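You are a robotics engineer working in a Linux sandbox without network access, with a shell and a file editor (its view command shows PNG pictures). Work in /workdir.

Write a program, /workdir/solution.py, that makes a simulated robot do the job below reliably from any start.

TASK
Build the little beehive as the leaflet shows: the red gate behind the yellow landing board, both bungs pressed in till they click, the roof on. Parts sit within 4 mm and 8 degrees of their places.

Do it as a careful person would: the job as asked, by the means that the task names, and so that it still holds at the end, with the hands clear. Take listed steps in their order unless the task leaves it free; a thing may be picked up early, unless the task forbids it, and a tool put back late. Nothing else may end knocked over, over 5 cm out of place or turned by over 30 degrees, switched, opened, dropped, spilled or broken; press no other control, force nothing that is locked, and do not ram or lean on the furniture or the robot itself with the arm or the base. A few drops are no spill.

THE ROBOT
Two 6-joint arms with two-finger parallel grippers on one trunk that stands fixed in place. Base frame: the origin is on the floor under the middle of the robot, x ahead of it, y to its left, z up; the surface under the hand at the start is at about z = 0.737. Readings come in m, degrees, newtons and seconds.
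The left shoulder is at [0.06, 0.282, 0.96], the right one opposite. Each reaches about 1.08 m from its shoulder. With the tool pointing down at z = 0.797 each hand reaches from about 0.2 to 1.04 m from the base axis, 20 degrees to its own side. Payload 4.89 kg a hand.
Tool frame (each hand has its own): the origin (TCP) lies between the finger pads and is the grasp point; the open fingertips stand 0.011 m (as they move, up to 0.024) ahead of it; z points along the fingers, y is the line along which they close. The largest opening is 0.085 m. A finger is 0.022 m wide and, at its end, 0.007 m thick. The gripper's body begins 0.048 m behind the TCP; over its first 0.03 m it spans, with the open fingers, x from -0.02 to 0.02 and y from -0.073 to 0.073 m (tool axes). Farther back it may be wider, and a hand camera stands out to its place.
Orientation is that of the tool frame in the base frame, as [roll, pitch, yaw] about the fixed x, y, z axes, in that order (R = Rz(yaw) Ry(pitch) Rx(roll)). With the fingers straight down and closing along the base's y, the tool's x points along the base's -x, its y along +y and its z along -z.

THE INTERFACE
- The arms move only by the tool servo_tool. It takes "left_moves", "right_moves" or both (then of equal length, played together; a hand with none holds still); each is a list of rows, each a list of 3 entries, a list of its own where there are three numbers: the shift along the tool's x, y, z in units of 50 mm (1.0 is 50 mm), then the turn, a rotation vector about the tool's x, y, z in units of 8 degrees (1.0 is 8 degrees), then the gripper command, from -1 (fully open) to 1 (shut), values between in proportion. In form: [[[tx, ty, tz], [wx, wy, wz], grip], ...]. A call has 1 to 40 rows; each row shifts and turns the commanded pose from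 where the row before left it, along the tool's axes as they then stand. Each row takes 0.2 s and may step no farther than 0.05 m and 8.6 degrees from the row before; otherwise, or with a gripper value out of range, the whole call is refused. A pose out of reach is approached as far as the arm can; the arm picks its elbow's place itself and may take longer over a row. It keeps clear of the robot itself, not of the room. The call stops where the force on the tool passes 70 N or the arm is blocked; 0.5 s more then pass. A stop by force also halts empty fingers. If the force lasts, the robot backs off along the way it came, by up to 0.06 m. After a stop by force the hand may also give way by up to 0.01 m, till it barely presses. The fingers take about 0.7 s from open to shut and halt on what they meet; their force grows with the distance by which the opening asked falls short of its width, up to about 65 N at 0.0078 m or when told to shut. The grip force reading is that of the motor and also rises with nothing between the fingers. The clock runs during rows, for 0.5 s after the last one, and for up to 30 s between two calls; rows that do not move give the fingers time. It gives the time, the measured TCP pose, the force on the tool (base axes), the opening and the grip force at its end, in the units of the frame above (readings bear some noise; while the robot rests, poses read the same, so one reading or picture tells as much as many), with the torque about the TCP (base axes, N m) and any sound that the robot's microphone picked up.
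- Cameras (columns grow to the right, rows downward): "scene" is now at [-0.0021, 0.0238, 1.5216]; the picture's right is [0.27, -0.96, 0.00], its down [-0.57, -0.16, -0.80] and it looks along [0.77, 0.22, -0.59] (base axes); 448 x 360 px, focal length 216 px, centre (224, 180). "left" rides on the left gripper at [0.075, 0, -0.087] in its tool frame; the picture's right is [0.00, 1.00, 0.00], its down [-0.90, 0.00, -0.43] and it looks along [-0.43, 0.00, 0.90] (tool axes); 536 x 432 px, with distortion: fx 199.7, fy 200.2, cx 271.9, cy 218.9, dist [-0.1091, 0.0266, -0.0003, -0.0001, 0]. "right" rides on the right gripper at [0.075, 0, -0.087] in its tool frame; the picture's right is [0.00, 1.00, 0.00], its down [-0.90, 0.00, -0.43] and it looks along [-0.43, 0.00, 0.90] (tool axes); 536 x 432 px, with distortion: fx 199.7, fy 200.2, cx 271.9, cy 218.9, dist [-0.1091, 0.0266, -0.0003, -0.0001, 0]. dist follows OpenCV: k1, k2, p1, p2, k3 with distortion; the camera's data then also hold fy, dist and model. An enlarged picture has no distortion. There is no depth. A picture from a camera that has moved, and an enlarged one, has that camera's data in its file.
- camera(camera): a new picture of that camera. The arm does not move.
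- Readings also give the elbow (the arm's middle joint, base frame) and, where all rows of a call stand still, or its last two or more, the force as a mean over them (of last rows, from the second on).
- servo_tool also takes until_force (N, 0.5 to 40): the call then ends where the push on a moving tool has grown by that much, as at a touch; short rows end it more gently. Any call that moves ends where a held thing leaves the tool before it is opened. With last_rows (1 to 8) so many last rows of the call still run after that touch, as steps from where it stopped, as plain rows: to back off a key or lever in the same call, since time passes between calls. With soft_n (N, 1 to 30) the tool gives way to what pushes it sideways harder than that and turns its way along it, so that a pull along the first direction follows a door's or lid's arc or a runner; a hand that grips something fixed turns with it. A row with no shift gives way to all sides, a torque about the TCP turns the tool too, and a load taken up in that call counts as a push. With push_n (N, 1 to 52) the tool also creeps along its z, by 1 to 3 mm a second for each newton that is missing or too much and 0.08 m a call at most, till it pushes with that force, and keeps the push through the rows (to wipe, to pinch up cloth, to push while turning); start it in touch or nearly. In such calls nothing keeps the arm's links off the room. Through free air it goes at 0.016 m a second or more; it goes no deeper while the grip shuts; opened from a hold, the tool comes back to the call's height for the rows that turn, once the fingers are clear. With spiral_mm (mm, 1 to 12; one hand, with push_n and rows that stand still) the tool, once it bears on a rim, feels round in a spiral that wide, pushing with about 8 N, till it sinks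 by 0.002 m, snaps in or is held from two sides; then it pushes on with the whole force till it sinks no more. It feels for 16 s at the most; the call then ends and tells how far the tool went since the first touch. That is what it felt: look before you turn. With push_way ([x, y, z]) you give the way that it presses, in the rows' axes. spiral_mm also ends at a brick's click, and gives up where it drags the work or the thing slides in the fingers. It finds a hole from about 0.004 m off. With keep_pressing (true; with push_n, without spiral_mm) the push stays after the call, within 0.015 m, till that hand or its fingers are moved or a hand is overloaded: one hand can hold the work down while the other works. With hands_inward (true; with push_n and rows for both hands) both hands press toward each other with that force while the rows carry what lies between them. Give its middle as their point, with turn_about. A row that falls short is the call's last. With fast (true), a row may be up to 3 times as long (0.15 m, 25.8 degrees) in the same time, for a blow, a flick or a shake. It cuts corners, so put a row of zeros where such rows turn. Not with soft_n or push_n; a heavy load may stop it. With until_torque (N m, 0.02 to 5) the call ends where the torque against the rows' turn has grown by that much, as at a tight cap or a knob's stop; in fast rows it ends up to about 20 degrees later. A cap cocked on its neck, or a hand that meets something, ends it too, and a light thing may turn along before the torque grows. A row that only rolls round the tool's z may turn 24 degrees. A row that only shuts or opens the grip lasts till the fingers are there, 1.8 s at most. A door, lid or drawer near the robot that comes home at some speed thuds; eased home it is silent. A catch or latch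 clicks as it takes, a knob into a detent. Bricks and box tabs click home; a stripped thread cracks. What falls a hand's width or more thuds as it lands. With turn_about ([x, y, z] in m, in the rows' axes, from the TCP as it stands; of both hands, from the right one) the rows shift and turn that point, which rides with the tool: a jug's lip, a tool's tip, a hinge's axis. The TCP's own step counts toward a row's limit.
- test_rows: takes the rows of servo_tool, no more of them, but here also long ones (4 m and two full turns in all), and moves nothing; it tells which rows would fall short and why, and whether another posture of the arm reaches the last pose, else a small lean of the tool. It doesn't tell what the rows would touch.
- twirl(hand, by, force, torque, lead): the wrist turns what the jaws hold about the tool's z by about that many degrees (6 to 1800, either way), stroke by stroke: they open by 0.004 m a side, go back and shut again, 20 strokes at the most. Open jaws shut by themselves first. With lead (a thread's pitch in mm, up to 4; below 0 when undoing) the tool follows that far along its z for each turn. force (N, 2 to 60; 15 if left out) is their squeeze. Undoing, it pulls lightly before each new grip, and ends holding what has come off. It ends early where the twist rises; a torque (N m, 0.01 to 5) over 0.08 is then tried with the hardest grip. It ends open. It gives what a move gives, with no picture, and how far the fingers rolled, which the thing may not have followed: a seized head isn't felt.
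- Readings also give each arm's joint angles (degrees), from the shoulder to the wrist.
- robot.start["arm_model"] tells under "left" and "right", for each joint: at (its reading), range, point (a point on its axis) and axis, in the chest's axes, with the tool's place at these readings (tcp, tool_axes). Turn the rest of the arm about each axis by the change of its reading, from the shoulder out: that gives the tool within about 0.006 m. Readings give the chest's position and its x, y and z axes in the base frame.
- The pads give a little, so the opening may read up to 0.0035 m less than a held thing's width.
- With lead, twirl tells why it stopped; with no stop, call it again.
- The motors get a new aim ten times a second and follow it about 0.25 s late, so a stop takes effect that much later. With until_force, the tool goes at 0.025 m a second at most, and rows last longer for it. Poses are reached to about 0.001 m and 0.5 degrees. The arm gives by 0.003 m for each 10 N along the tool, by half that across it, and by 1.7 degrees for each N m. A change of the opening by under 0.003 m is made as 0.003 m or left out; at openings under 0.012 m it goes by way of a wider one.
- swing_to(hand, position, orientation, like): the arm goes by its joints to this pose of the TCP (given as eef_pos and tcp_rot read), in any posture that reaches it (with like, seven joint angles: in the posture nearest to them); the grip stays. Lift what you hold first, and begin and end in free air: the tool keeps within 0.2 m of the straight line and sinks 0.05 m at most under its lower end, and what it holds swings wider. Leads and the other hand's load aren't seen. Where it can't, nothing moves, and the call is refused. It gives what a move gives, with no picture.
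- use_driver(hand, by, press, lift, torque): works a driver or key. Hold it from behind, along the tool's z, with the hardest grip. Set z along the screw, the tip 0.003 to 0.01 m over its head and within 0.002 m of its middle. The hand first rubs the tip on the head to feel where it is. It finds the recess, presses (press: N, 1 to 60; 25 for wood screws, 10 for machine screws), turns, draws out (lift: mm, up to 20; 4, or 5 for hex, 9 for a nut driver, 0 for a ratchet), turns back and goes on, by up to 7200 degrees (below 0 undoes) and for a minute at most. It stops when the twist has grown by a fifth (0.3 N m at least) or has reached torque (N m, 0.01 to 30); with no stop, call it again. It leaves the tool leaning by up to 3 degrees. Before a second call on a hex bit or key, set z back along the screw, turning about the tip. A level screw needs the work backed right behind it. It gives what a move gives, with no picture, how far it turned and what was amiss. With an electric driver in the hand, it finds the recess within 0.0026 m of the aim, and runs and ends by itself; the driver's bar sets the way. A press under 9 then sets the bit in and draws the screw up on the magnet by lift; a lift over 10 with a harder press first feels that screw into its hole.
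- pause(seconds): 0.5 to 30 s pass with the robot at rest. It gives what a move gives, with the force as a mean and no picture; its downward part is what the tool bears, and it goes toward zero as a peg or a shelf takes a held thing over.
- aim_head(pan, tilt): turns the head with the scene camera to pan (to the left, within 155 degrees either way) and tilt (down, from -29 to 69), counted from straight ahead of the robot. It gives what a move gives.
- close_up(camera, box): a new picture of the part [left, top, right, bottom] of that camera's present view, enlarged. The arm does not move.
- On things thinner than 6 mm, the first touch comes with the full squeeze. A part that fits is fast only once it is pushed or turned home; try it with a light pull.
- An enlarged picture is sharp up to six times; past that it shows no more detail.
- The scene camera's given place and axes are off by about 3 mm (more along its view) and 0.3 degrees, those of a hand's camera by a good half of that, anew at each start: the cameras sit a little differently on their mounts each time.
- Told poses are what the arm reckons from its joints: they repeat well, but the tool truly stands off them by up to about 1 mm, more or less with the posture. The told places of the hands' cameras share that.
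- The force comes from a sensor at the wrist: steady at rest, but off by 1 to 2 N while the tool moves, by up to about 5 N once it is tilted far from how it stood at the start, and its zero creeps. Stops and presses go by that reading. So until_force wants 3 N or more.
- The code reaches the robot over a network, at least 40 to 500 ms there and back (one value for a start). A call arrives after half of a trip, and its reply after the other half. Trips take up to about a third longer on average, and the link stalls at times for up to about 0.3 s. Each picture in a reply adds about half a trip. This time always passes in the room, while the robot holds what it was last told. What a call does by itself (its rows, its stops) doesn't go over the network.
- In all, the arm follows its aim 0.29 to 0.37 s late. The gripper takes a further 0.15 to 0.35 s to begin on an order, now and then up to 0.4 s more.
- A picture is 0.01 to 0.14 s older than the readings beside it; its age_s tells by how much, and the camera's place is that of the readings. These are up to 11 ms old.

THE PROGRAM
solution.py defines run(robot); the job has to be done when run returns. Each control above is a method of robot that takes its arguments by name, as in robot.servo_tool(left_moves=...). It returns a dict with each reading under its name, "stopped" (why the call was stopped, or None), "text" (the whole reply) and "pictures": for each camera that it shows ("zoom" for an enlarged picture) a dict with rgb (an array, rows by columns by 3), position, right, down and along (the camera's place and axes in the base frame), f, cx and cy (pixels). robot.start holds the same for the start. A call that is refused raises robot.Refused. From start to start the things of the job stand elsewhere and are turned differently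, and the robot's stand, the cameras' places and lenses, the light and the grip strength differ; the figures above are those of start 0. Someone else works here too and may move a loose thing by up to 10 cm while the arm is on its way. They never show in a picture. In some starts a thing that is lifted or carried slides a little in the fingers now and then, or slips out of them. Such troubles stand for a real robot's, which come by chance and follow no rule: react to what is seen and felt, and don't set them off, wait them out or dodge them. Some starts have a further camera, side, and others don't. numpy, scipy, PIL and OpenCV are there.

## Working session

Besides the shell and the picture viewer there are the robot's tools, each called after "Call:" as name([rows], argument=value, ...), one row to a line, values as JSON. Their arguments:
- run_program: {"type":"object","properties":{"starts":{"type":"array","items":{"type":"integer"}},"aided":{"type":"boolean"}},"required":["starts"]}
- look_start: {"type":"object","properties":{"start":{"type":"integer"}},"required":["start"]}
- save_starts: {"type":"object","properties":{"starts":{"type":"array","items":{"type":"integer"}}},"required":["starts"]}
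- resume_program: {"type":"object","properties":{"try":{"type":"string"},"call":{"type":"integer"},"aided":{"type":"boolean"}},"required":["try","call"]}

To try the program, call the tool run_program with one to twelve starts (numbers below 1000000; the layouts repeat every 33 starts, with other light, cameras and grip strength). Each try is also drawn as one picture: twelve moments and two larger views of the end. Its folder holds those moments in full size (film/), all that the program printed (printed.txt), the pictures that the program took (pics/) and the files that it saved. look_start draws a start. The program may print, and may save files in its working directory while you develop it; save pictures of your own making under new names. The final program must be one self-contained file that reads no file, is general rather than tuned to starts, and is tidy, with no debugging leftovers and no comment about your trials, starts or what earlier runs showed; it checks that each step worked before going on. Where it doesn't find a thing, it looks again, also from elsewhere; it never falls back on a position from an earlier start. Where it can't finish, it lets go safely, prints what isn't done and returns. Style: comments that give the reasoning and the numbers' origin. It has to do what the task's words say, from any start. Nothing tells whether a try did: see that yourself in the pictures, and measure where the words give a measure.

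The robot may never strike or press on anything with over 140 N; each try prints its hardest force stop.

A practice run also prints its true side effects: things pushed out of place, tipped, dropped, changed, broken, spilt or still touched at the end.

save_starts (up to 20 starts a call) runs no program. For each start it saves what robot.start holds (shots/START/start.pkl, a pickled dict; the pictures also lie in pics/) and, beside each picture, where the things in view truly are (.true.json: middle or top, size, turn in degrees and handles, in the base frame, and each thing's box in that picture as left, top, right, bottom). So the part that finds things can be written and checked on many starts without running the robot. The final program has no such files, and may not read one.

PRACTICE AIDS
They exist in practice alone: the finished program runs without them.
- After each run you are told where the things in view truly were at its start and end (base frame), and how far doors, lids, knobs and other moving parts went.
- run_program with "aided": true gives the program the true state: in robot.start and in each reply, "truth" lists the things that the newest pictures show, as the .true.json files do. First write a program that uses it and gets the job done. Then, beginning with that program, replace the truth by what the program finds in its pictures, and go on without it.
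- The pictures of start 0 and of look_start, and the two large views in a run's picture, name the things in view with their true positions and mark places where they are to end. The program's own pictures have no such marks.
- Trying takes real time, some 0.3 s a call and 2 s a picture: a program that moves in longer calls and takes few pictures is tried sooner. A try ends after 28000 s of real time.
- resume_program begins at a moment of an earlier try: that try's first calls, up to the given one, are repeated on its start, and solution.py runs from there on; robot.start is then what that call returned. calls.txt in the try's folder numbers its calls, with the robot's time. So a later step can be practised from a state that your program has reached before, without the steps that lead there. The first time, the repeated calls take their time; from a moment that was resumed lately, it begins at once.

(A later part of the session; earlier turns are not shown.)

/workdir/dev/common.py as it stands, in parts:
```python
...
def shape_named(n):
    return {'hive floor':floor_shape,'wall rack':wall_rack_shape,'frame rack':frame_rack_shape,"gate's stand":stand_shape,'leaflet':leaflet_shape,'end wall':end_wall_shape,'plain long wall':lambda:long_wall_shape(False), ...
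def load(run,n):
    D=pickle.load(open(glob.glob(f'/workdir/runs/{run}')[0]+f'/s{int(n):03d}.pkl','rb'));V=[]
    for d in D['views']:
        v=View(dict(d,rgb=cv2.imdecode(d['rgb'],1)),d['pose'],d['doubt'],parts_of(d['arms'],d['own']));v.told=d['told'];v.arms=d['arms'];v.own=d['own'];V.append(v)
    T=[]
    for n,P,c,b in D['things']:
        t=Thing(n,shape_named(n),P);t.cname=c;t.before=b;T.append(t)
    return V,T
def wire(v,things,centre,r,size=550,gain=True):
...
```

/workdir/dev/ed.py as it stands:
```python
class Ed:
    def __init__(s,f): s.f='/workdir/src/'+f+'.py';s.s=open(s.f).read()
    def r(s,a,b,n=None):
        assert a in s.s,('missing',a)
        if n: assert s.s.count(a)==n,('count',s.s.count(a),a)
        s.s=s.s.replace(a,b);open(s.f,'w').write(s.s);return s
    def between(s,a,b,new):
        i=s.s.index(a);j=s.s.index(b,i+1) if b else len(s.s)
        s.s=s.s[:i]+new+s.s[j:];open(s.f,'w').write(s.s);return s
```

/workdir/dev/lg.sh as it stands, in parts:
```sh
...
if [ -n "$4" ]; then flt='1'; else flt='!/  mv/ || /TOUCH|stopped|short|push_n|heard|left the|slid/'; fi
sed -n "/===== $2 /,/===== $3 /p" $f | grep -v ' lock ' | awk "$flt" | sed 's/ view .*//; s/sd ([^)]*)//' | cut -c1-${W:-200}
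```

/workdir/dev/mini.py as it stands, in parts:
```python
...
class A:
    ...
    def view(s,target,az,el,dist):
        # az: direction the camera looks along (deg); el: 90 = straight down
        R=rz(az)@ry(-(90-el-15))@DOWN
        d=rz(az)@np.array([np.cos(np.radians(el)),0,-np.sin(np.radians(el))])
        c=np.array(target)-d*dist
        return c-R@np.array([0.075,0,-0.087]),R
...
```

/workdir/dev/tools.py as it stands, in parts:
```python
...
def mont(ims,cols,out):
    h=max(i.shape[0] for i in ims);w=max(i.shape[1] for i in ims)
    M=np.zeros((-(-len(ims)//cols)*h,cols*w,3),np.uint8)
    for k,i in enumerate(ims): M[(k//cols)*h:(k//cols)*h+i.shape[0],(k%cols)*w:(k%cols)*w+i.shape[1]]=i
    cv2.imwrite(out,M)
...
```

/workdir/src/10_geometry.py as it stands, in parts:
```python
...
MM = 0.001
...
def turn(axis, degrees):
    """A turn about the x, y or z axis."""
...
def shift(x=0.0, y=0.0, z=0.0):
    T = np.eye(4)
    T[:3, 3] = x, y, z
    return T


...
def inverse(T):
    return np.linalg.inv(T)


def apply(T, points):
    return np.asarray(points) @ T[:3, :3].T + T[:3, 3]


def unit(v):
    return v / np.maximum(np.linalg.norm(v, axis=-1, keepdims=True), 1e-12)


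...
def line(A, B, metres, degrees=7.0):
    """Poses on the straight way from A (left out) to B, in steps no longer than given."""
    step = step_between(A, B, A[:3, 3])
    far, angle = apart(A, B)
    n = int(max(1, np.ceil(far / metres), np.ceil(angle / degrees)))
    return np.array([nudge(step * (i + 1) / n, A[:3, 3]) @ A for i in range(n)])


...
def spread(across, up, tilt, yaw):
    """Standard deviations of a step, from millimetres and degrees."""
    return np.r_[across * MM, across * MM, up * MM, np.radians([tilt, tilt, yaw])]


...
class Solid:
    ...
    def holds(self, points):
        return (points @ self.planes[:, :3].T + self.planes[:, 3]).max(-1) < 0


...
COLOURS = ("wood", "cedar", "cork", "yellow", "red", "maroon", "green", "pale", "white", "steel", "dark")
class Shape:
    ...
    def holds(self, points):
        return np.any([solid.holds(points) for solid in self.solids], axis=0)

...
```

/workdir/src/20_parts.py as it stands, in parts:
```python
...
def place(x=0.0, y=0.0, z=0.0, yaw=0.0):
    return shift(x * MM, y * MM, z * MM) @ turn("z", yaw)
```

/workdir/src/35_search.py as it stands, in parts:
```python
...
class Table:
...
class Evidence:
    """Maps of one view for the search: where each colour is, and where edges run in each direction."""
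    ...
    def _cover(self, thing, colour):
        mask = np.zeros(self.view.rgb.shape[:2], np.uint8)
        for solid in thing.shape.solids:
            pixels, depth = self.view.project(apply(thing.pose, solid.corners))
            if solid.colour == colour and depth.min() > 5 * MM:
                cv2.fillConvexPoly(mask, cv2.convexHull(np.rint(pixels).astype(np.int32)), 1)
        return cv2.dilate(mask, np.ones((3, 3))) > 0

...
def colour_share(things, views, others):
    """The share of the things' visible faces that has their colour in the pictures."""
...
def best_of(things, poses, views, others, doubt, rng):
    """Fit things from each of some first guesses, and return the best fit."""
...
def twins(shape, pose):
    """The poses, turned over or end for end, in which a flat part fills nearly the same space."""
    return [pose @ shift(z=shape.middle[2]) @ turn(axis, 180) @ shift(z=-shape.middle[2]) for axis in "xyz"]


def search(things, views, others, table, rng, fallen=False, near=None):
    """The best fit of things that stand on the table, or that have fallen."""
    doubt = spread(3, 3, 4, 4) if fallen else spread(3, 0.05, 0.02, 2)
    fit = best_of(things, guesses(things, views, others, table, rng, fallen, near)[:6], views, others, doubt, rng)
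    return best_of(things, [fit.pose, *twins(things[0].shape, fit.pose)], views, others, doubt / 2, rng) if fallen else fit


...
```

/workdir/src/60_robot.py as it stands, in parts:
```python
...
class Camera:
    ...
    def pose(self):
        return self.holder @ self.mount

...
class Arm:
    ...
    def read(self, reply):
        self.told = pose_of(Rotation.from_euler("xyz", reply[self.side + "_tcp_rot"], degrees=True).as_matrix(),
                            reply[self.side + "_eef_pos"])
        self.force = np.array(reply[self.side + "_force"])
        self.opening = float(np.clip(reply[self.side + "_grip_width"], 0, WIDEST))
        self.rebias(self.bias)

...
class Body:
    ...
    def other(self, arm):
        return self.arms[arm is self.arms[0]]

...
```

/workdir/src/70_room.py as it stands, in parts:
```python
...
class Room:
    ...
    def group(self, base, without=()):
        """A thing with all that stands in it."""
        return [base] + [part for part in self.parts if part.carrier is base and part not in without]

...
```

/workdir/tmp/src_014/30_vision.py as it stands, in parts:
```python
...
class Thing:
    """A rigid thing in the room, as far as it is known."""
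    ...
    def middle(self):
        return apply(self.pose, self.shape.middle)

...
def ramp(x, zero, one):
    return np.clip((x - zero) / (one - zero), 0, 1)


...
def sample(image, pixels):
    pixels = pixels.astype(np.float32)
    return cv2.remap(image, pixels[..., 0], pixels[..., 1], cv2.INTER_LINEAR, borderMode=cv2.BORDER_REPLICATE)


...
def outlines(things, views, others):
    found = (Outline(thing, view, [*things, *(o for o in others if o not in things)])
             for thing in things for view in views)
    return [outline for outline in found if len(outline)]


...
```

View /workdir/tmp/m.png

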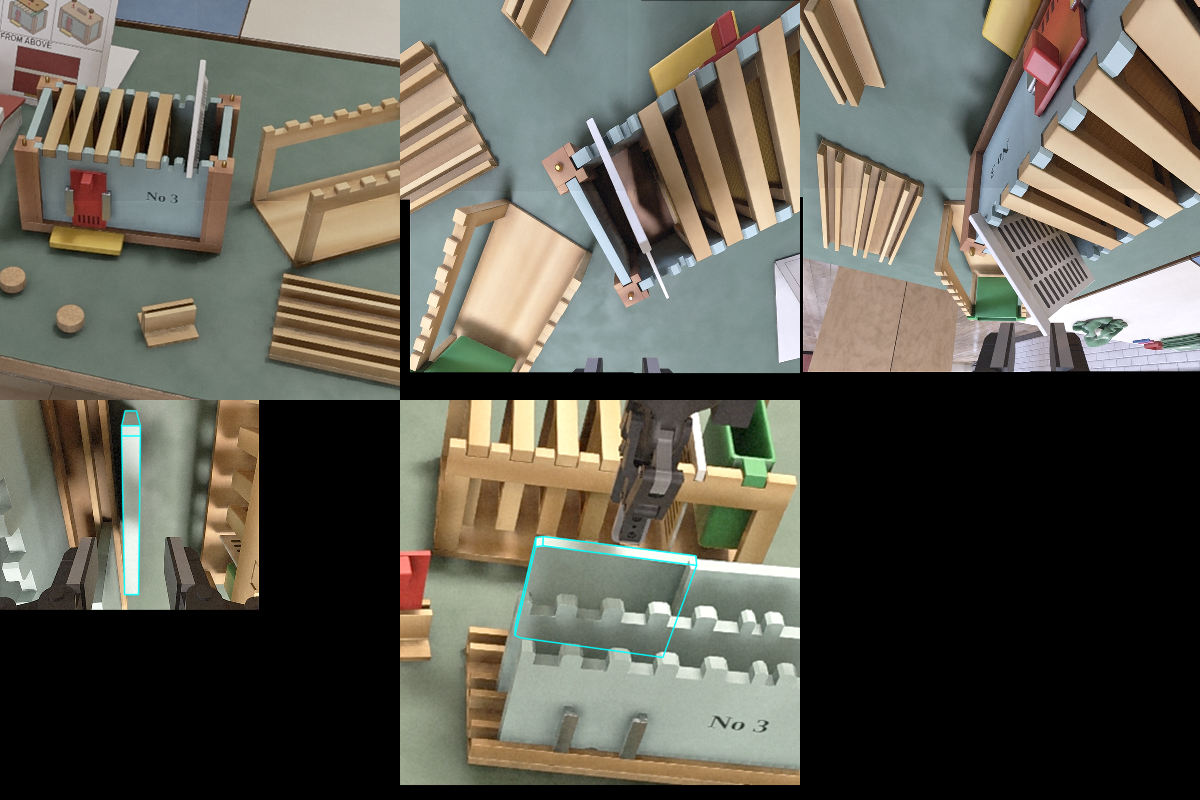

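```bash
cd /workdir && t(){ awk -v s=$2 -v e=$3 '{split(substr($1,2),a,"|"); if(a[1]>=s && a[1]<=e)print}' runs/$1/log.txt | grep -v " search \| lock " | sed 's/ view .*//; s/sd ([^)]*)//; s/; the commanded.*//' | cut -c1-${W:-170}; }; t 015_start33 1010 1040; echo; t 015_start33 1140 1190; echo; grep -B4 -m1 "cannot be taken" runs/015_start52/log.txt | cut -c1-200; grep -h "push_n" runs/015_start50/log.txt | cut -c1-140
```

```text
[1010|164]   mv l 15  [ 499.5  550.3 1170. ] (-0.5 0.3 -0.0 | -0.34 -0.23 -0.24) F [-0.2  0.  -0.3] w 0.0  
[1010|165] route crown board 0.64 [('left', 'tcp -0 0 33 z 0.0 -0.0 -1.0 x 1 0 0')]
[1015|165]   mv l 15  [650.8 332.5 835.1] (-0.1 2.1 -1.8 | 0.48 0.17 0.30) F [-0.1 -0.1  0.2] w 38.0  
[1015|165] snap 84 study crown board [0.98]  dpart (0.7 0.4 -0.2 | 0.01 -0.06 -0.05)
[1017|165]   mv l 3 {'until_force': 6} [649.5 329.3 819.2] (-0.2 0.1 0.4 | -0.01 -0.02 -0.28) F [-0.4 -0.4  0.2] w 38.0  
[1019|165]   mv l 4 {'until_force': 5} [646.5 326.3 787.3] (0.3 -0.2 -0.2 | 0.00 -0.00 -0.00) F [-0.4  0.   0. ] w 38.0  
[1021|165]   mv l 3  [646.5 326.4 787.3]  F [-0.1  0.2 -0.1] w 14.0  
[1023|165]   mv l 4 {'until_force': 12} [632.1 325.8 813.1] (0.6 -0.6 -0.2 | -0.01 -0.10 -0.09) F [ 0.  -0.4 -0.3] w 0.0 stopped in row 3 (left hand): the held thing left
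[1023|165] SETBACK the crown board slipped out of the fingers
[1026|165]   mv l 14  [ 499.8  550.1 1170.3] (-0.2 0.1 0.3 | 0.20 -0.01 0.22) F [-0.4 -0.7 -0.3] w 0.0  
[1026|166] find crown board True 0.86  None [653.37 337.53 746.2 ] [ 0. -0.  1.]
[1026|166] snap 85 stock
[1026|166] route crown board 0.81 [('left', 'tcp -0 0 33 z 0.0 -0.0 -1.0 x 1 0 0')]
[1031|166]   mv l 16  [652.5 335.8 817.4] (-0.9 -1.7 -0.2 | -0.18 0.31 -0.11) F [-1.  -0.5 -0.1] w 38.0  
[1031|166] snap 86 study crown board [0.66]  dpart (-9.1 -8.2 13.0 | 0.32 0.31 0.40)
[1033|166]   mv l 3  [647.1 334.8 822.5]  F [-0.3 -0.4  0.2] w 22.0  
[1035|166]   mv l 2 {'until_force': 6} [644.1 329.4 813.4] (-0.3 0.3 0.7 | -0.19 -0.21 -0.36) F [-0.2 -0.5  0.2] w 22.0  
[1036|166]   mv l 2  [644.3 328.5 812.3] (-0.1 -0.6 -0.4 | 0.22 -0.14 0.14) F [-0.5 -0.3 -0.3] w 22.0  
[1037|166]   mv l 4 {'until_force': 5} [645.1 328.5 806.5] (0.9 -0.3 26.2 | 0.01 0.10 0.00) F [-0.3 -0.8  1.7] w 22.0 stopped in row 2 (left hand): TOUCH
[1038|166]   mv l 3  [644.1 329.5 829.9] (-0.4 0.5 -0.8 | 0.23 -0.04 0.14) F [-0.2 -0.4  0. ] w 22.0  
[1038|166] SETBACK the fingers missed the crown board

[1140|180]   mv l 3  [633.5 165.7 760.2]  F [-0.5 -0.2  0. ] w 31.2  
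[1142|180]   mv l 3 {'until_force': 12} [633.5 165.8 784.9] (-0.0 0.1 -0.3 | 0.00 -0.00 -0.00) F [ 0.1 -0.2 -0.4] w 31.2  
[1148|180]   mv l 23  [795.1 252.6 937.4] (0.4 0.7 0.2 | -0.08 0.12 -0.08) F [-0.6 -0.7 -0.2] w 31.2  
[1152|180]   mv r 19  [ 734.8   59.5 1076.4] (0.9 -0.3 -2.2 | -0.22 -0.07 -0.09) F [-2.6 -0.9 -2.7] w 36.8  
[1152|182] snap 98 study bung [0.65 0.86]  dhold (-0.8 0.2 0.7 | 0.49 0.23 -1.26) dbase (-0.0 -0.7 -0.0 | -0.03 -0.01 0.20)
[1156|182]   mv l 4 {'until_force': 5} [793.5 250.9 912.6] (-0.1 -0.2 -0.3 | -0.32 0.09 0.08) F [-0.5 -0.2  0. ] w 31.2  
[1156|183] snap 99 study bung [0.74 0.87]  dhold (-0.1 -0.4 0.0 | -0.97 0.28 1.24) dbase (0.2 0.2 -0.2 | -0.02 -0.01 0.04)
[1158|183]   mv l 2  [793.4 251.1 912.9] (-0.3 -0.5 0.1 | 0.25 -0.28 -0.09) F [-0.6  0.  -0.1] w 31.2  
[1159|183]   mv l 2  [794.2 251.5 912.8] (0.5 -0.1 -0.0 | 0.09 0.27 -0.10) F [-0.9  0.  -0.3] w 31.2  
[1159|183] off at entry (0.0 0.3 -0.0 | -0.26 0.09 -0.10)
[1162|183]   mv l 9 {'until_force': 5} [793.7 251.4 901.7] (-0.5 -0.1 0.7 | 0.04 -0.14 0.00) F [-0.2  0.   2. ] w 31.2  
[1162|183] lowered to 1.7 drop 1.0000000000000044
[1163|183]   mv l 3  [793.7 251.1 900.8]  F [-1.1 -0.2  0.3] w 34.0  
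[1165|183]   mv l 7  [793.7 251.2 945.6] (0.0 0.1 -0.2 | -0.00 -0.00 -0.00) F [ 0.  -0.8 -0.4] w 34.0  
[1165|183] lookouts [0.65] 0.65
[1165|184] snap 100 study bung [0.87 0.88]  dpart (-0.4 0.4 1.1 | -0.31 -1.88 -0.12) dbase (-0.3 0.4 0.0 | -0.05 0.00 -0.12)
[1165|184] seated (-0.2 0.3 1.5 | 1.86 -0.30 -0.20)
[1171|184]   mv r 19  [ 499.4 -550.3 1169.9] (-0.6 -0.3 -0.2 | 0.09 -0.06 0.05) F [ 0.5 -0.2 -0.5] w 36.8  
[1172|184]   mv l 2  [794.2 251.7 933.3] (0.4 0.4 0.9 | -0.00 -0.07 0.29) F [-0.7 -0.1  0.3] w 0.0  
[1173|184]   mv l 3  [794.2 251.7 933.3]  F [-0.4 -0.3  0.2] w 0.0  
[1175|184]   mv l 13 {'until_force': 4} [794.3 251.4 918.5] (0.5 0.1 9.1 | -0.00 -0.07 -0.11) F [-0.3 -0.3  0.7] w 0.0 stopped in row 9 (left hand): TOUCH
[1177|184]   mv l 7 {'push_n': 12} [794.3 251.4 918.3] (0.0 0.0 -0.2 | 0.04 -0.14 -0.10) F [-2.6  0.1 11.7] w 0.0  
[1179|184]   mv l 7 {'push_n': 22} [794.  251.3 918.2] (0.7 -0.1 -0.1 | 0.06 -0.50 0.10) F [ 1.   1.1 22.1] w 0.0  
[1182|184]   mv l 7 {'push_n': 32} [794.1 251.3 918.1] (0.1 -0.0 -0.1 | -0.09 0.05 -0.10) F [-2.4 -0.8 32.1] w 0.0  
[1184|184]   mv l 7 {'push_n': 42} [794.1 251.3 918. ] (0.0 0.0 -0.1 | 0.07 -0.27 0.00) F [-1.3 -0.9 41.1] w 0.0  
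[1186|184]   mv l 7 {'push_n': 52} [794.3 251.3 918. ] (0.2 0.0 0.0 | -0.01 -0.22 0.00) F [-3.7 -0.1 51.7] w 0.0  
[1187|184]   mv l 3  [793.2 251.3 918.4] (-1.0 -0.1 -24.0 | -0.21 0.97 0.29) F [1.1 0.4 8. ] w 0.0  
[1187|184] lookouts [0.75] 0.75
[1187|185] snap 101 study bung [0.89 0.88]  dpart (-1.3 0.2 -0.4 | 0.43 0.71 -1.04) dbase (-0.0 0.0 0.1 | -0.05 -0.00 -0.04)
[1187|185] seated (-0.3 -1.0 1.0 | 1.16 0.19 -1.21)
[1187|185] SETBACK the bung does not sit right
[1187|185] FAILED

[258|44] lock gate [0.96]
[258|44] snap 22 study gate [0.96] sd (0.9 0.9 0.8 | 0.16 0.25 0.19) dpart (0.7 -0.4 -0.6 | 0.27 0.59 0.16) view (0.2 0.3 -0.5 | -0.18 -0.02 -0.14)
[258|44] search gate [(0.94, 0.54)]
[258|44] search gate [(0.68, 0.3), (0.92, 0.47), (0.68, 0.31)]
[258|44] SETBACK the gate cannot be taken as planned
[1056|135]   mv l 7 {'push_n': 12} [776.  100.8 914.2] (-0.1 -0.4 -0.6 | -0.01 -0.22 0.00) F [-2.2  0.5 11.7] w 0.0  
[1058|135]   mv l 7 {'push_n': 22} [776.3 100.8 912.6] (0.3 -0.0 -1.6 | -0.19 -0.12 0.00) F [-3.5 -1.1 20.8] w 0.0  
[1061|135]   mv l 7 {'push_n': 32} [775.3 101.4 908.2] (0.0 0.6 -4.4 | -0.01 -0.22 0.00) F [-5.9  1.4 29.9] w 0.0  heard: snap
[1147|140]   mv l 7 {'push_n': 12} [908.8  30.4 914.7] (-0.2 0.1 -1.7 | 0.03 -0.14 0.03) F [-2.6  2.3 11.5] w 0.0  
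[1150|140]   mv l 7 {'push_n': 22} [908.1  30.6 910.3] (0.3 0.2 -4.4 | -0.20 -0.35 -0.10) F [-1.5  0.5 20.2] w 0.0  heard: snap
```

```bash
cd /workdir && cat > tmp/e4.py <<'E'
import sys;sys.path.insert(0,'/workdir/dev')
from ed import Ed
e=Ed('35_search')
e.r('''        level = np.log(sample(cv2.GaussianBlur(view.rgb, (0, 0), 1), pixels) + 6)
        tint = level[..., [0, 2]] - level[..., [1]]
''','''        tint = sample(view.tints, pixels)
''',1)
e.between('''    def __init__(self, view, others):
        self.view, self.maps''','''        for thing in [*others''','''    def __init__(self, view, others, table=None):
        self.view, self.others, self.maps = view, others, {}
        bare = self._cover(table.thing, "dark") if table else np.zeros(view.rgb.shape[:2], bool)
        if bare.any():  # a greyish top would pass for a white part
            tints = view.tints[bare]
            likes = np.linalg.norm(tints[::len(tints) // 200 + 1, None] - tints[::len(tints) // 2000 + 1], axis=2) < 0.04
            bare &= np.linalg.norm(view.tints - tints[::len(tints) // 200 + 1][likes.sum(1).argmax()], axis=2) < 0.06
        self.taken = {colour: bare.copy() for colour in COLOURS}
''')
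e.r('''            maps.append(clean / (clean + 0.35 ** 2))
''','''            maps.append(clean / (clean + 0.35 ** 2))
        for o in outlines(self.others, [self.view], ()):  # the edges of known things speak for nothing else
            runs = o.normals[:, ::-1] * [-1, 1]
            ways = np.rint(np.arctan2(runs[:, 1], runs[:, 0]) * self.WAYS / np.pi).astype(int)
            halves = runs * (o.lengths * o.scale / 2)[:, None]
            for a, b, way in zip(np.int32(o.pixels - halves).tolist(), np.int32(o.pixels + halves).tolist(), ways):
                for near in (way - 1, way, way + 1):
                    cv2.line(maps[near % self.WAYS], a, b, 0.2, 4)
''',1)
e.r('evidence = [Evidence(view, others) for view in views]','evidence = [Evidence(view, others, table) for view in views]',1)
e.r('''  # it may lean on something
''','''  # it may lean on something
        turns[::3] = Rotation.from_rotvec(rng.normal(0, 0.4, (count // 3, 3))).as_matrix() @ things[0].pose[:3, :3]
''',1).r('count = 8000','count = 18000 if perched else 8100',1)
e.r('''# quality: from 0''','''def intrusion(thing, others):
    """The share of a thing's edges that lies inside other things."""
    shape = thing.shape
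    points = apply(thing.pose, shape.points - MM * unit(shape.normals_a + shape.normals_b))
    return np.any([other.shape.holds(apply(inverse(other.pose), points)) for other in others], axis=0).mean()


# quality: from 0''',1)
e.r('''colour_share(things, views, others)
        fits''','''colour_share(things, views, others)
        quality *= ramp(intrusion(things[0], set(others) - set(things)), 0.5, 0.2)
        fits''',1)
e.between('def twins(','def search(','''def twins(shape, pose):
    """The other poses in which a board would fill nearly the same space: turned over, and turned round if it is square."""
    turns = [turn(axis, 180) for axis in "xyz"]
    _, width, height = shape.high - shape.low
    if abs(width - height) < 15 * MM:
        turns += [turn("x", 90), turn("x", -90)]
    return [pose @ shift(z=shape.middle[2]) @ T @ shift(z=-shape.middle[2]) for T in turns]


''')
e.r('views, others, doubt / 2, rng) if fallen','views, others, doubt, rng) if fallen',1)
Ed('30_vision').r('''    def colour_map(self''','''    @functools.cached_property
    def tints(self):
        level = np.log(cv2.GaussianBlur(self.rgb, (0, 0), 1) + 6)
        return np.ascontiguousarray(level[..., ::2] - level[..., 1:2])

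    def colour_map(self''',1)
E
python3 tmp/e4.py; cat > dev/ft.py <<'E'
exec(open('/workdir/dev/common.py').read())
import os
exec(os.environ.get('X',''))
def note(*a):pass
C=[('014_start17',45,'frame',(.84,-.176,.876)),('015_start52',51,'frame',(.87,-.02,.88)),('015_start52',58,'excluder',None),('015_start52',61,'excluder',None),('015_start52',64,'excluder',None),('015_start52',67,'excluder',None),('015_start34',7,'end wall',(.69,-.085,.806)),
('015_start42',16,'plain long wall',(.731,.242,.761)),('015_start50',64,'crown board',(.836,.088,.881)),('015_start50',88,'roof',(.849,.079,.902)),('015_start33',82,'crown board',(.643,.324,.766))]
import re
for run in ('015_start33','015_start52','015_start36'):
    L=open(f'/workdir/runs/{run}/log.txt').read()
    for m in re.finditer(r"find (gate|frame|feeder|[a-z]* long wall) True \S+ fallen None \[([^\]]*)\](?:.*\n)+?.*snap (\d+) stock",L):
        c=(run,int(m.group(3)),m.group(1),tuple(float(x)/1000 for x in m.group(2).split()))
        if c[:2] not in [d[:2] for d in C]:C.append(c)
ims=[]
for k,(run,n,name,true) in enumerate(C):
    if k%2!=int(sys.argv[1]):continue
    V,T=load(run,n);c=[t for t in T if t.name==name and t.cname is None]
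    g=c[0] if c else Thing(name,shape_named(name),place());T=[t for t in T if t is not g]
    z=[t for t in T if t.name=='leaflet'][0].pose[2,3];tb=Table(load(run,3)[0][0],z)
    near=np.r_[(true or (.78,.19))[:2],z];out=[]
    for s in range(3):
        g.pose=turn('z',-70 if name=='excluder' else s*40)
        t0=time.time();f=search([g],V,T,tb,np.random.default_rng(s),True,near);g.pose=f.pose
        out.append(f'{f.quality:.2f}/{f.weight:.2f} '+(f'd{np.linalg.norm(g.middle-true)*1000:.0f}' if true else str((g.middle*1000).round()))+f' z{g.pose[2,2]:.1f}')
    print(run,n,name,f'{time.time()-t0:.0f}s',' | '.join(out),flush=True)
E
export OMP_NUM_THREADS=1; python3 dev/ft.py 0 & python3 dev/ft.py 1; wait
```

```text
014_start17 45 frame 2s 0.81/0.77 d0 z0.8 | 0.81/0.77 d0 z0.8 | 0.81/0.76 d0 z0.8
015_start52 51 frame 3s 0.88/1.36 d0 z0.7 | 0.87/1.35 d0 z0.7 | 0.88/1.35 d0 z0.7
015_start52 58 excluder 3s 0.46/0.19 [978. 145. 940.] z0.4 | 0.30/0.13 [967. 259. 931.] z1.0 | 0.31/0.13 [987. 258. 927.] z1.0
015_start52 61 excluder 3s 0.29/0.09 [939. 246. 956.] z-0.8 | 0.26/0.07 [958. 248. 944.] z-0.7 | 0.29/0.09 [940. 247. 956.] z-0.7
015_start52 64 excluder 3s 0.67/0.43 [810. 194. 830.] z0.5 | 0.57/0.32 [804. 198. 836.] z0.8 | 0.54/0.35 [783. 195. 853.] z0.7
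015_start52 67 excluder 3s 0.64/0.60 [793. 208. 875.] z0.6 | 0.58/0.39 [783. 202. 844.] z0.9 | 0.49/0.28 [797. 242. 835.] z0.7
015_start34 7 end wall 3s 0.87/0.80 d4 z0.0 | 0.87/0.81 d4 z0.0 | 0.87/0.81 d4 z0.0
015_start42 16 plain long wall 4s 0.97/2.32 d1 z0.2 | 0.96/2.31 d1 z0.2 | 0.97/2.32 d1 z0.2
015_start50 64 crown board 3s 0.94/2.78 d0 z1.0 | 0.94/2.76 d0 z1.0 | 0.94/2.76 d0 z1.0
015_start50 88 roof 3s 0.81/2.91 d1 z1.0 | 0.81/2.91 d1 z1.0 | 0.81/2.91 d1 z1.0
015_start33 82 crown board 4s 0.95/2.85 d0 z1.0 | 0.95/2.85 d0 z1.0 | 0.95/2.85 d0 z1.0
015_start33 18 plain long wall 4s 0.89/1.49 d0 z-0.2 | 0.89/1.49 d0 z-0.2 | 0.89/1.49 d0 z-0.2
015_start33 26 numbered long wall 4s 0.92/2.65 d0 z0.0 | 0.92/2.65 d0 z0.0 | 0.92/2.65 d0 z0.0
015_start33 35 gate 3s 0.91/0.74 d0 z0.3 | 0.91/0.74 d0 z0.3 | 0.91/0.74 d0 z0.3
015_start52 5 gate 3s 0.93/0.81 d0 z0.7 | 0.93/0.81 d0 z0.7 | 0.93/0.82 d0 z0.7
015_start33 75 feeder 3s 0.53/0.46 d0 z0.8 | 0.53/0.46 d0 z0.8 | 0.53/0.47 d0 z0.8
015_start36 5 gate 3s 0.89/0.73 d0 z0.2 | 0.88/0.72 d0 z0.2 | 0.89/0.73 d0 z0.2
015_start52 40 frame 3s 0.80/1.22 d0 z0.4 | 0.80/1.22 d0 z0.4 | 0.80/1.22 d0 z0.4
```

```bash
cd /workdir && cat > tmp/s2.py <<'E'
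exec(open('/workdir/dev/common.py').read())
ims=[]
V,T=load('015_start52',58);z=[t for t in T if t.name=='leaflet'][0].pose[2,3];tb=Table(load('015_start52',3)[0][0],z)
c=np.array([.77,.2,.87])
for v in V:
    E=Evidence(v,T,tb);col=np.where(E.taken['white'],.35,v.colour_map('white'));ed=np.max(E.edges,0)
    r=int(v.f*.13/np.linalg.norm(v.eye-c))
    v.rgb=np.dstack([col*255,col*200+ed*55,ed*255]);ims.append(wire(v,[],c,r,330,False))
for run,n,name in (('015_start33',75,'feeder'),('015_start34',7,'end wall')):
    V,T=load(run,n);g=[t for t in T if t.name==name and t.cname is None][0]
    ims+=[wire(v,[g],g.middle,int(v.f*.1/np.linalg.norm(v.eye-g.middle)),330) for v in V]
best_of([g],[g.pose,*twins(g.shape,g.pose)],V,T,spread(3,3,4,4),np.random.default_rng(0))
mont(ims,3,'/workdir/tmp/m.png')
E
OMP_NUM_THREADS=1 python3 tmp/s2.py
```

```text
[0|1] search end wall [(0.87, 0.8), (0.84, 0.75), (0.85, 0.77), (0.87, 0.81), (0.69, 0.5), (0.73, 0.55)]
```

View /workdir/tmp/m.png

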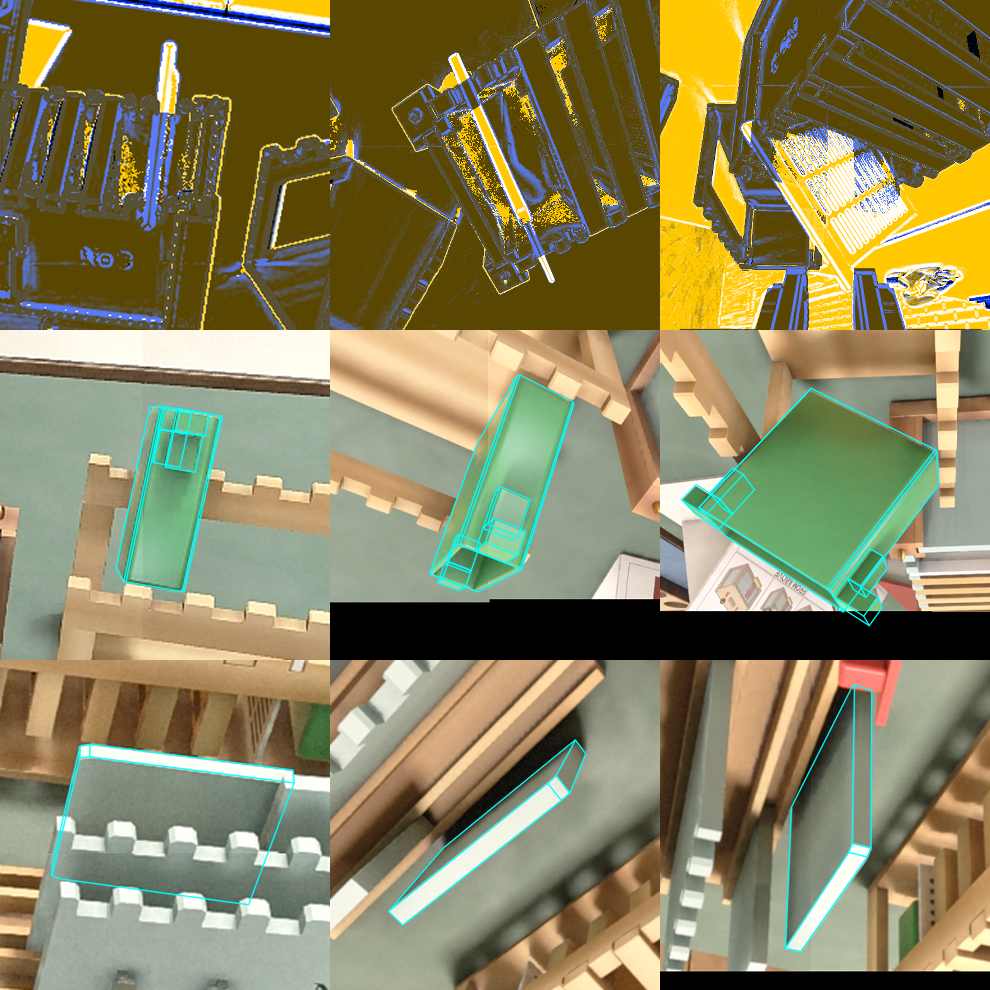

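```bash
cd /workdir && wc -l src/* && cat src/90_job*
```

```text
   243 src/10_geometry.py
   150 src/20_parts.py
    41 src/25_hand.py
   283 src/30_vision.py
   301 src/35_search.py
   141 src/40_reach.py
   176 src/50_grasps.py
   196 src/60_robot.py
   254 src/70_room.py
   384 src/80_planner.py
   374 src/90_job.py
  2543 total


# ----------------------------------------------------------------------------
# The job
# ----------------------------------------------------------------------------

ATTEMPTS = 8  # at each step


class Job:
    def __init__(self, robot):
        self.body = Body(robot)
        self.room = Room(self.body)
        self.planner = Planner(self.body, self.room)
        self.done = 0  # steps of the leaflet

    def build(self):
        self.get_ready()
        self.persist(self.survey)
        for step in STEPS:
            note('=====', self.done, step[0])  #D
            self.persist(self.put_in, self.room.assign(*step))
            self.done += 1

    def persist(self, action, *arguments):
        """Do something; after a setback, look at the table anew and try again."""
        for attempt in range(ATTEMPTS):
            self.planner.setbacks = attempt
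            try:
                if attempt:
                    self.look_round()
                return action(*arguments)
            except Setback as why:
                print("Setback:", why)
                note('SETBACK', why)  #D
                if why.lost:
                    self.room.lose(why.lost)
        raise Setback(f"{ATTEMPTS} attempts failed")

    def withdraw(self):
        """Set down whatever is still held, and take the hands away."""
        for arm in sorted(self.body.arms, key=lambda arm: arm.held is not None):
            try:
                if arm.held:
                    self.put_down(arm)
                self.park(arm)
            except Setback as why:
                print("Setback:", why)

    # --- moving about ---

    def travel(self, arm, target):
        poses = self.planner.way(arm, target)
        if poses is None:  # hemmed in: feel the way up first
            arm.glide(shift(z=40 * MM) @ arm.pose @ shift(z=-20 * MM), until_force=8)
            poses = self.planner.way(arm, target)
        if poses is None:
            raise Setback(f"the {arm.side} arm has no free way")
        stopped = arm.follow(poses, rest=1)
        if stopped or apart(arm.pose, target)[0] > 8 * MM:
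            raise Setback(f"the {arm.side} arm fell short ({stopped})")

    def park(self, arm):
        if apart(arm.pose, arm.parking)[0] > 20 * MM:
            self.travel(arm, arm.parking)

    def go_to_any(self, arm, poses):
        """Go to the first of these poses to which there is a way. Returns whether there was one."""
        for pose in poses[:3]:
            if self.planner.way(arm, pose) is not None:
                self.travel(arm, pose)
                return True
        return False

    def free_arms(self, point):
        """The arms that hold nothing, the one whose hand is nearest to a point first."""
        return sorted((arm for arm in self.body.arms if not arm.held), key=lambda arm: np.linalg.norm(arm.pose[:3, 3] - point))

    # --- finding the things ---

    def get_ready(self):
        for arm in self.body.arms:
            arm.asked = 60 * MM  # at this opening the camera sees the pads best
            arm.follow(line(arm.pose, arm.parking, 40 * MM), rest=3)
            arm.calibrate_camera(self.room.rng)
        overview = self.room.overview()
        self.room.table = Table(overview, 0.74)  # the height told for the top, good to a centimetre or so
        self.room.take_stock(overview)

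    def survey(self):
        """Find the table's true height and the head camera's true pose, and with them where everything is."""
        room = self.room
        left, right = self.body.arms
        marks = [(left, room.named("crown board")[0]), (left, room.floor), (right, room.wall_rack)]
        sightings = []
        for arm, base, far in [(arm, base, self.body.head.look(base.corners)) for arm, base in marks if base in room.known()]:
            self.park(self.body.other(arm))
            if self.go_to_any(arm, self.planner.viewpoints(arm, base.middle, 0.3)):
                near = arm.camera.look(base.corners)
                if room.measure_height(base, near):
                    sightings.append((base, near, far))
        if len(sightings) < max(3 - self.planner.setbacks, 1):
            raise Setback("the hands do not see the kit where the head saw it")
        room.calibrate_head(*map(list, zip(*sightings)))
        for arm in self.body.arms:
            self.park(arm)
        room.unseen = set(room.everything)
        room.table = Table(room.overview(), room.table.height)
        self.look_round()

    def look_round(self):
        """Take stock with the head, and with a hand's camera for what that does not find."""
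        room = self.room
        for arm in self.body.arms:
            if not arm.held:
                self.park(arm)
        room.take_stock(room.overview())
        missing = [thing for thing in room.bases() if thing in room.unseen]
        spots = [room.last_seen[thing][:2] for thing in missing if thing in room.last_seen]
        spots += [thing.middle[:2] for thing in missing]  # the head's best guesses
        spots += itertools.product((0.9, 0.65), (0.1, 0.35, -0.15, 0.6, -0.4))  # all that the arms can reach
        while room.unseen and spots:
            self.look_over(np.r_[spots[0], room.table.height + 0.04])
            spots = [spot for spot in spots if np.linalg.norm(np.subtract(spot, spots[0])) > 0.08]

    def look_over(self, point):
        """Search around a point in three views: the head's, a hand's from above, and a hand's from some side."""
        room = self.room
        around = point + 0.2 * np.array([(1, 0, 0), (-1, 0, 0), (0, 1, 0), (0, -1, 0), (0, 0, 0.7)])
        views = [self.body.head.look(around, tiles=2)]
        arm = min(self.free_arms(point), key=lambda arm: abs(arm.linkage.base[1] - point[1]))
        for poses in (self.planner.viewpoints(arm, point, 0.36, (85, 70, 55)),
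                      self.room.rng.permutation(self.planner.viewpoints(arm, point, 0.33, (45, 65), (0, 130, -130))[:20])):
            if self.go_to_any(arm, poses):
                views.append(arm.camera.look(around, tiles=2))
                if room.known():
                    align_view(views[-1], room.known(), [], 1.5, room.rng)
        room.find_missing(views, point)
        self.park(arm)

    def inspect(self, part):
        """Study a part in the hive, and tell how it is off its seat."""
        for arm, pose in self.planner.lookouts(self.free_arms(part.middle), part)[:6]:
            if pose is not arm.pose:
                self.park(self.body.other(arm))
            if pose is arm.pose or self.go_to_any(arm, [pose]):
                self.room.study([arm], part, self.room.floor, np.vstack([part.corners, part.surroundings()]))
                note('seated', six(step_between(part.home, inverse(self.room.floor.pose) @ part.pose, apply(part.home, part.shape.middle))))  #D
                return part.misfit()
        raise Setback(f"no hand gets a look at the {part.name}")

    # --- one part ---

    def put_in(self, part):
        room, arms = self.room, self.body.arms
        for thing in (room.floor, part):
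            if thing in room.unseen:
                raise Setback(f"the {thing.name} has not been found")
        for arm in arms:
            if arm.held not in (None, part):
                self.put_down(arm)
        if part.carrier is room.floor and self.secure(part):
            return
        if room.group(room.floor) == [room.floor] and part.carrier not in arms:
            self.place_hive()
        while part.carrier not in arms or self.planner.landing(part.carrier) is None:
            grips = self.planner.route(part)
            if grips is None:
                if part.carrier in arms:
                    self.put_down(part.carrier)
                raise Setback(f"no arm can bring the {part.name} to its place")
            if part.carrier in arms:
                self.hand_over(part, *grips[:2])
            else:
                self.pick(part, grips[0])
        self.lower(part.carrier)
        if not self.secure(part):
            raise Setback(f"the {part.name} does not sit right")

    def place_hive(self):
        """Slide the floor nearer by one of its posts, if the arms could not fill it where it stands."""
        move = self.planner.hive_move()
        if move:
            (grip, way, cleared), floor = move, self.room.floor
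            target = way[-1]
            for bung in cleared:
                grips = self.planner.handiest(bung)
                if not grips:
                    raise Setback("a bung in the hive floor's way cannot be taken")
                self.pick(bung, grips[0])
                self.put_down(bung.carrier, [Thing("way", floor.shape, pose) for pose in way])
            opening = self.grasp(floor, grip)
            hold = inverse(grip.arm.pose) @ floor.pose
            stopped = grip.arm.follow(line(floor.pose, target, 5 * MM, 2) @ inverse(hold), rest=1, until_force=25)
            floor.pose = grip.arm.pose @ hold
            grip.arm.set_fingers(opening)
            grip.arm.glide(grip.arm.pose @ shift(z=-STAND_OFF))
            self.room.study([grip.arm], floor, None, floor.corners)
            if stopped or apart(floor.pose, target)[0] > 6 * MM or apart(floor.pose, target)[1] > 4:
                raise Setback("the hive floor did not follow")

    def grasp(self, part, grip):
        """Look at a part from just over a grasp, and shut the fingers on it. Returns the opening that fits round it."""
        arm, room = grip.arm, self.room

        def opening():
            found = self.planner.openings(part, grip.grasp[None], np.array([grip.width]), room.obstacles([part]))
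            if found[1][0] < 0.5 * MM or not arm.linkage.reaches(part.pose @ grip.grasp, -4 * MM):
                raise Setback(f"the {part.name} cannot be taken as planned")
            return found[0][0]

        self.park(self.body.other(arm))
        arm.asked = opening()
        self.travel(arm, part.pose @ grip.grasp @ shift(z=-STAND_OFF))
        room.study([arm], part, part.carrier, part.corners)
        if abs(opening() - arm.asked) > 2.9 * MM:
            arm.set_fingers(opening())
        opened = arm.asked
        self.close_on(part, grip)
        return opened

    def close_on(self, part, grip):
        """From the stand-off, put the fingers round the part and shut them."""
        arm, target = grip.arm, part.pose @ grip.grasp
        start, opening = target @ shift(z=-STAND_OFF), arm.asked
        near = target @ shift(z=-32 * MM)  # no grasp is as deep as this
        arm.glide(near, until_force=6)
        arm.settle(near, (0, 0, 50 * MM))
        arm.glide(arm.pose @ shift(z=32 * MM), until_force=5)
        if apart(arm.pose, target)[0] < 3 * MM:
            arm.set_fingers(0)
            if -3.5 * MM < arm.opening - grip.width < 2 * MM:
                return
            arm.set_fingers(opening)
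        arm.glide(start)
        raise Setback(f"the fingers missed the {part.name}")

    def pick(self, part, grip):
        arm = grip.arm
        self.grasp(part, grip)
        lift, carrier, start = self.planner.lift_for(part), part.carrier, arm.pose
        arm.take(part, grip.grasp)
        if arm.glide(lift @ start, until_force=12) and arm.glide(lift @ start, until_force=12):
            arm.glide(start, until_force=12)
            self.let_go(arm, carrier, part.pose)
            raise Setback(f"the {part.name} caught on something")

    def hand_over(self, part, giving, taking):
        giver, taker = giving.arm, taking.arm
        meeting = self.planner.meeting(part, giving, taking)
        self.park(taker)
        self.travel(giver, meeting @ giving.grasp)
        taker.asked = self.planner.taking_opening(taking.width)
        self.travel(taker, part.pose @ taking.grasp @ shift(z=-STAND_OFF))
        self.room.study([taker, giver], part, None, part.corners)
        self.close_on(part, taking)
        giver.held = None
        taker.take(part, taking.grasp)
        giver.set_fingers(self.planner.taking_opening(giving.width))
        giver.glide(giver.pose @ shift(z=-STAND_OFF))
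        self.park(giver)

    def lower(self, arm):
        """Bring the held part over its seat, line it up by eye, let it down its guides, and let go."""
        part, kind, eyes = arm.held, arm.held.kind, [arm]
        angle, drop = self.planner.landing(arm)
        entry = kind.travel + 5 * MM

        def tool(height):
            return shift(z=height) @ part.seat() @ turn("z", angle) @ inverse(arm.hold)

        def height():
            return arm.pose[2, 3] - tool(0)[2, 3]

        def look():
            self.room.study(eyes, part, self.room.floor, np.vstack([part.corners, part.surroundings()]))

        def call_witness():
            """A hand's own camera sees a flat part edge on; the other hand's sees how it has swung between the pads."""
            other = self.body.other(arm)
            if other not in eyes and self.go_to_any(other, self.planner.side_views(other, part.surroundings().mean(0), tool(0))):
                eyes.append(other)

        hold = arm.hold
        self.travel(arm, part.seat() @ kind.hover @ turn("z", angle) @ inverse(arm.hold))
        if self.planner.setbacks:
            call_witness()
        look()
        if np.abs(apply(arm.hold, kind.shape.corners) - apply(hold, kind.shape.corners)).max() > 3.5 * MM:
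            call_witness()
            look()
        arm.follow([*line(arm.pose, tool(kind.travel + 18 * MM), 10 * MM), tool(entry)], rest=1, until_force=5)
        # Once inside its guides, a part that keeps rubbing may be pushed harder.
        for forces in ((5, 5), (5, 5), (5, 10), (5, 10, 15)):
            look()
            arm.settle(tool(entry), apply(arm.hold, UP * kind.shape.low[2]))
            note('off at entry', six(step_between(shift(z=entry), inverse(part.seat() @ turn("z", angle)) @ part.pose, UP * (kind.shape.low[2] + entry))))  #D
            for force in forces:
                heights = [height()]
                while heights[-1] > drop:  # 7 mm a second where it may meet an edge: the stop then comes within 8 N
                    careful = any(-3 * MM < heights[-1] - narrow < 7 * MM for narrow in (*kind.narrows, 0))
                    heights.append(max(drop, heights[-1] - (1.4 if careful else 5) * MM))
                arm.follow([shift(z=h - heights[0]) @ arm.pose for h in heights[1:]], until_force=force)
                note('lowered to', round(height() / MM, 1), 'drop', drop / MM)  #D
                if height() < (kind.travel + MM if kind.tight else drop + 2.5 * MM):
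                    part.fallen = False
                    self.let_go(arm, self.room.floor, part.seat())
                    return
                if height() > kind.travel - 2.5 * MM:
                    break
            arm.glide(shift(z=entry - height()) @ arm.pose, 8 * MM)
            call_witness()
        arm.glide(shift(z=HOVER) @ arm.pose)
        raise Setback(f"the {part.name} does not go in")

    def let_go(self, arm, carrier, pose):
        part, arm.held = arm.held, None
        part.carrier, part.pose = carrier, pose
        arm.set_fingers(arm.width + LET_GO)
        arm.glide(shift(z=45 * MM) @ arm.pose, 8 * MM)

    def put_down(self, arm, reserved=()):
        part = arm.held
        for target in self.planner.resting_places(arm, reserved)[:6]:
            over = shift(z=part.shape.high[2] - part.shape.low[2] + 10 * MM) @ target
            if arm.linkage.reaches(over) and self.planner.way(arm, over) is not None:
                self.travel(arm, over)
                break
        arm.glide(shift(z=self.room.table.height - part.corners[:, 2].min() - 3 * MM) @ arm.pose, 3 * MM, until_force=5)
        self.let_go(arm, None, part.pose)

    def secure(self, part):
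        """Look at a part that has been put in, and press it home if need be. Returns whether it sits right."""
        aside, proud, angle = self.inspect(part)
        if part.kind.tight and aside < 4 * MM:
            clicked = self.press(part, (12, 22, 32, 42, 52))  # push fits take up to 45 N
            aside, proud, angle = self.inspect(part)
            return aside < 3 * MM and proud < (2 if clicked else 0.7) * MM
        if proud > 2.5 * MM and aside < 3 * MM and angle < 8:
            self.press(part, (10,))
            aside, proud, angle = self.inspect(part)
        sits = aside < 3.5 * MM and proud < 3 * MM and angle < 5  # inside the 4 mm and 8 degrees asked for
        if sits and len(part.anchors) > 1:  # its notches fix a hanging part better than the little that shows of it
            part.pose = part.seat()
        return sits

    def press(self, part, forces):
        """Press on a part with shut fingertips, harder and harder till it clicks. Returns whether it did."""
        arm, target = self.planner.pressing(part, self.free_arms(part.middle)[0])
        self.park(self.body.other(arm))
        arm.asked, clicks = 0, self.body.clicks
        self.travel(arm, shift(z=20 * MM) @ target)
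        arm.set_fingers(0)
        idle = arm.force
        arm.glide(shift(z=-3 * MM) @ target, 2 * MM, until_force=4)
        for force in forces:
            # Under load the arm bends askew and would tip a bung over; it gives about 0.25 mm for each newton.
            ease = np.clip(np.rint(0.25 * (arm.force - idle)[:2]), -2, 2) * MM
            arm.follow([shift(*ease) @ arm.pose], rest=6, push_n=force, push_way=(-UP @ arm.told[:3, :3]).tolist())
            if self.body.clicks > clicks:
                break
        arm.glide(shift(z=HOVER) @ target)
        return self.body.clicks > clicks


def run(robot):
    job = Job(robot)
    try:
        job.build()
    except (Setback, robot.Refused) as why:
        print(f"Stopped: {why}. Not done:", ", ".join(step[0] for step in STEPS[job.done:]))
    else:
        print("The hive is built.")
    job.withdraw()
```

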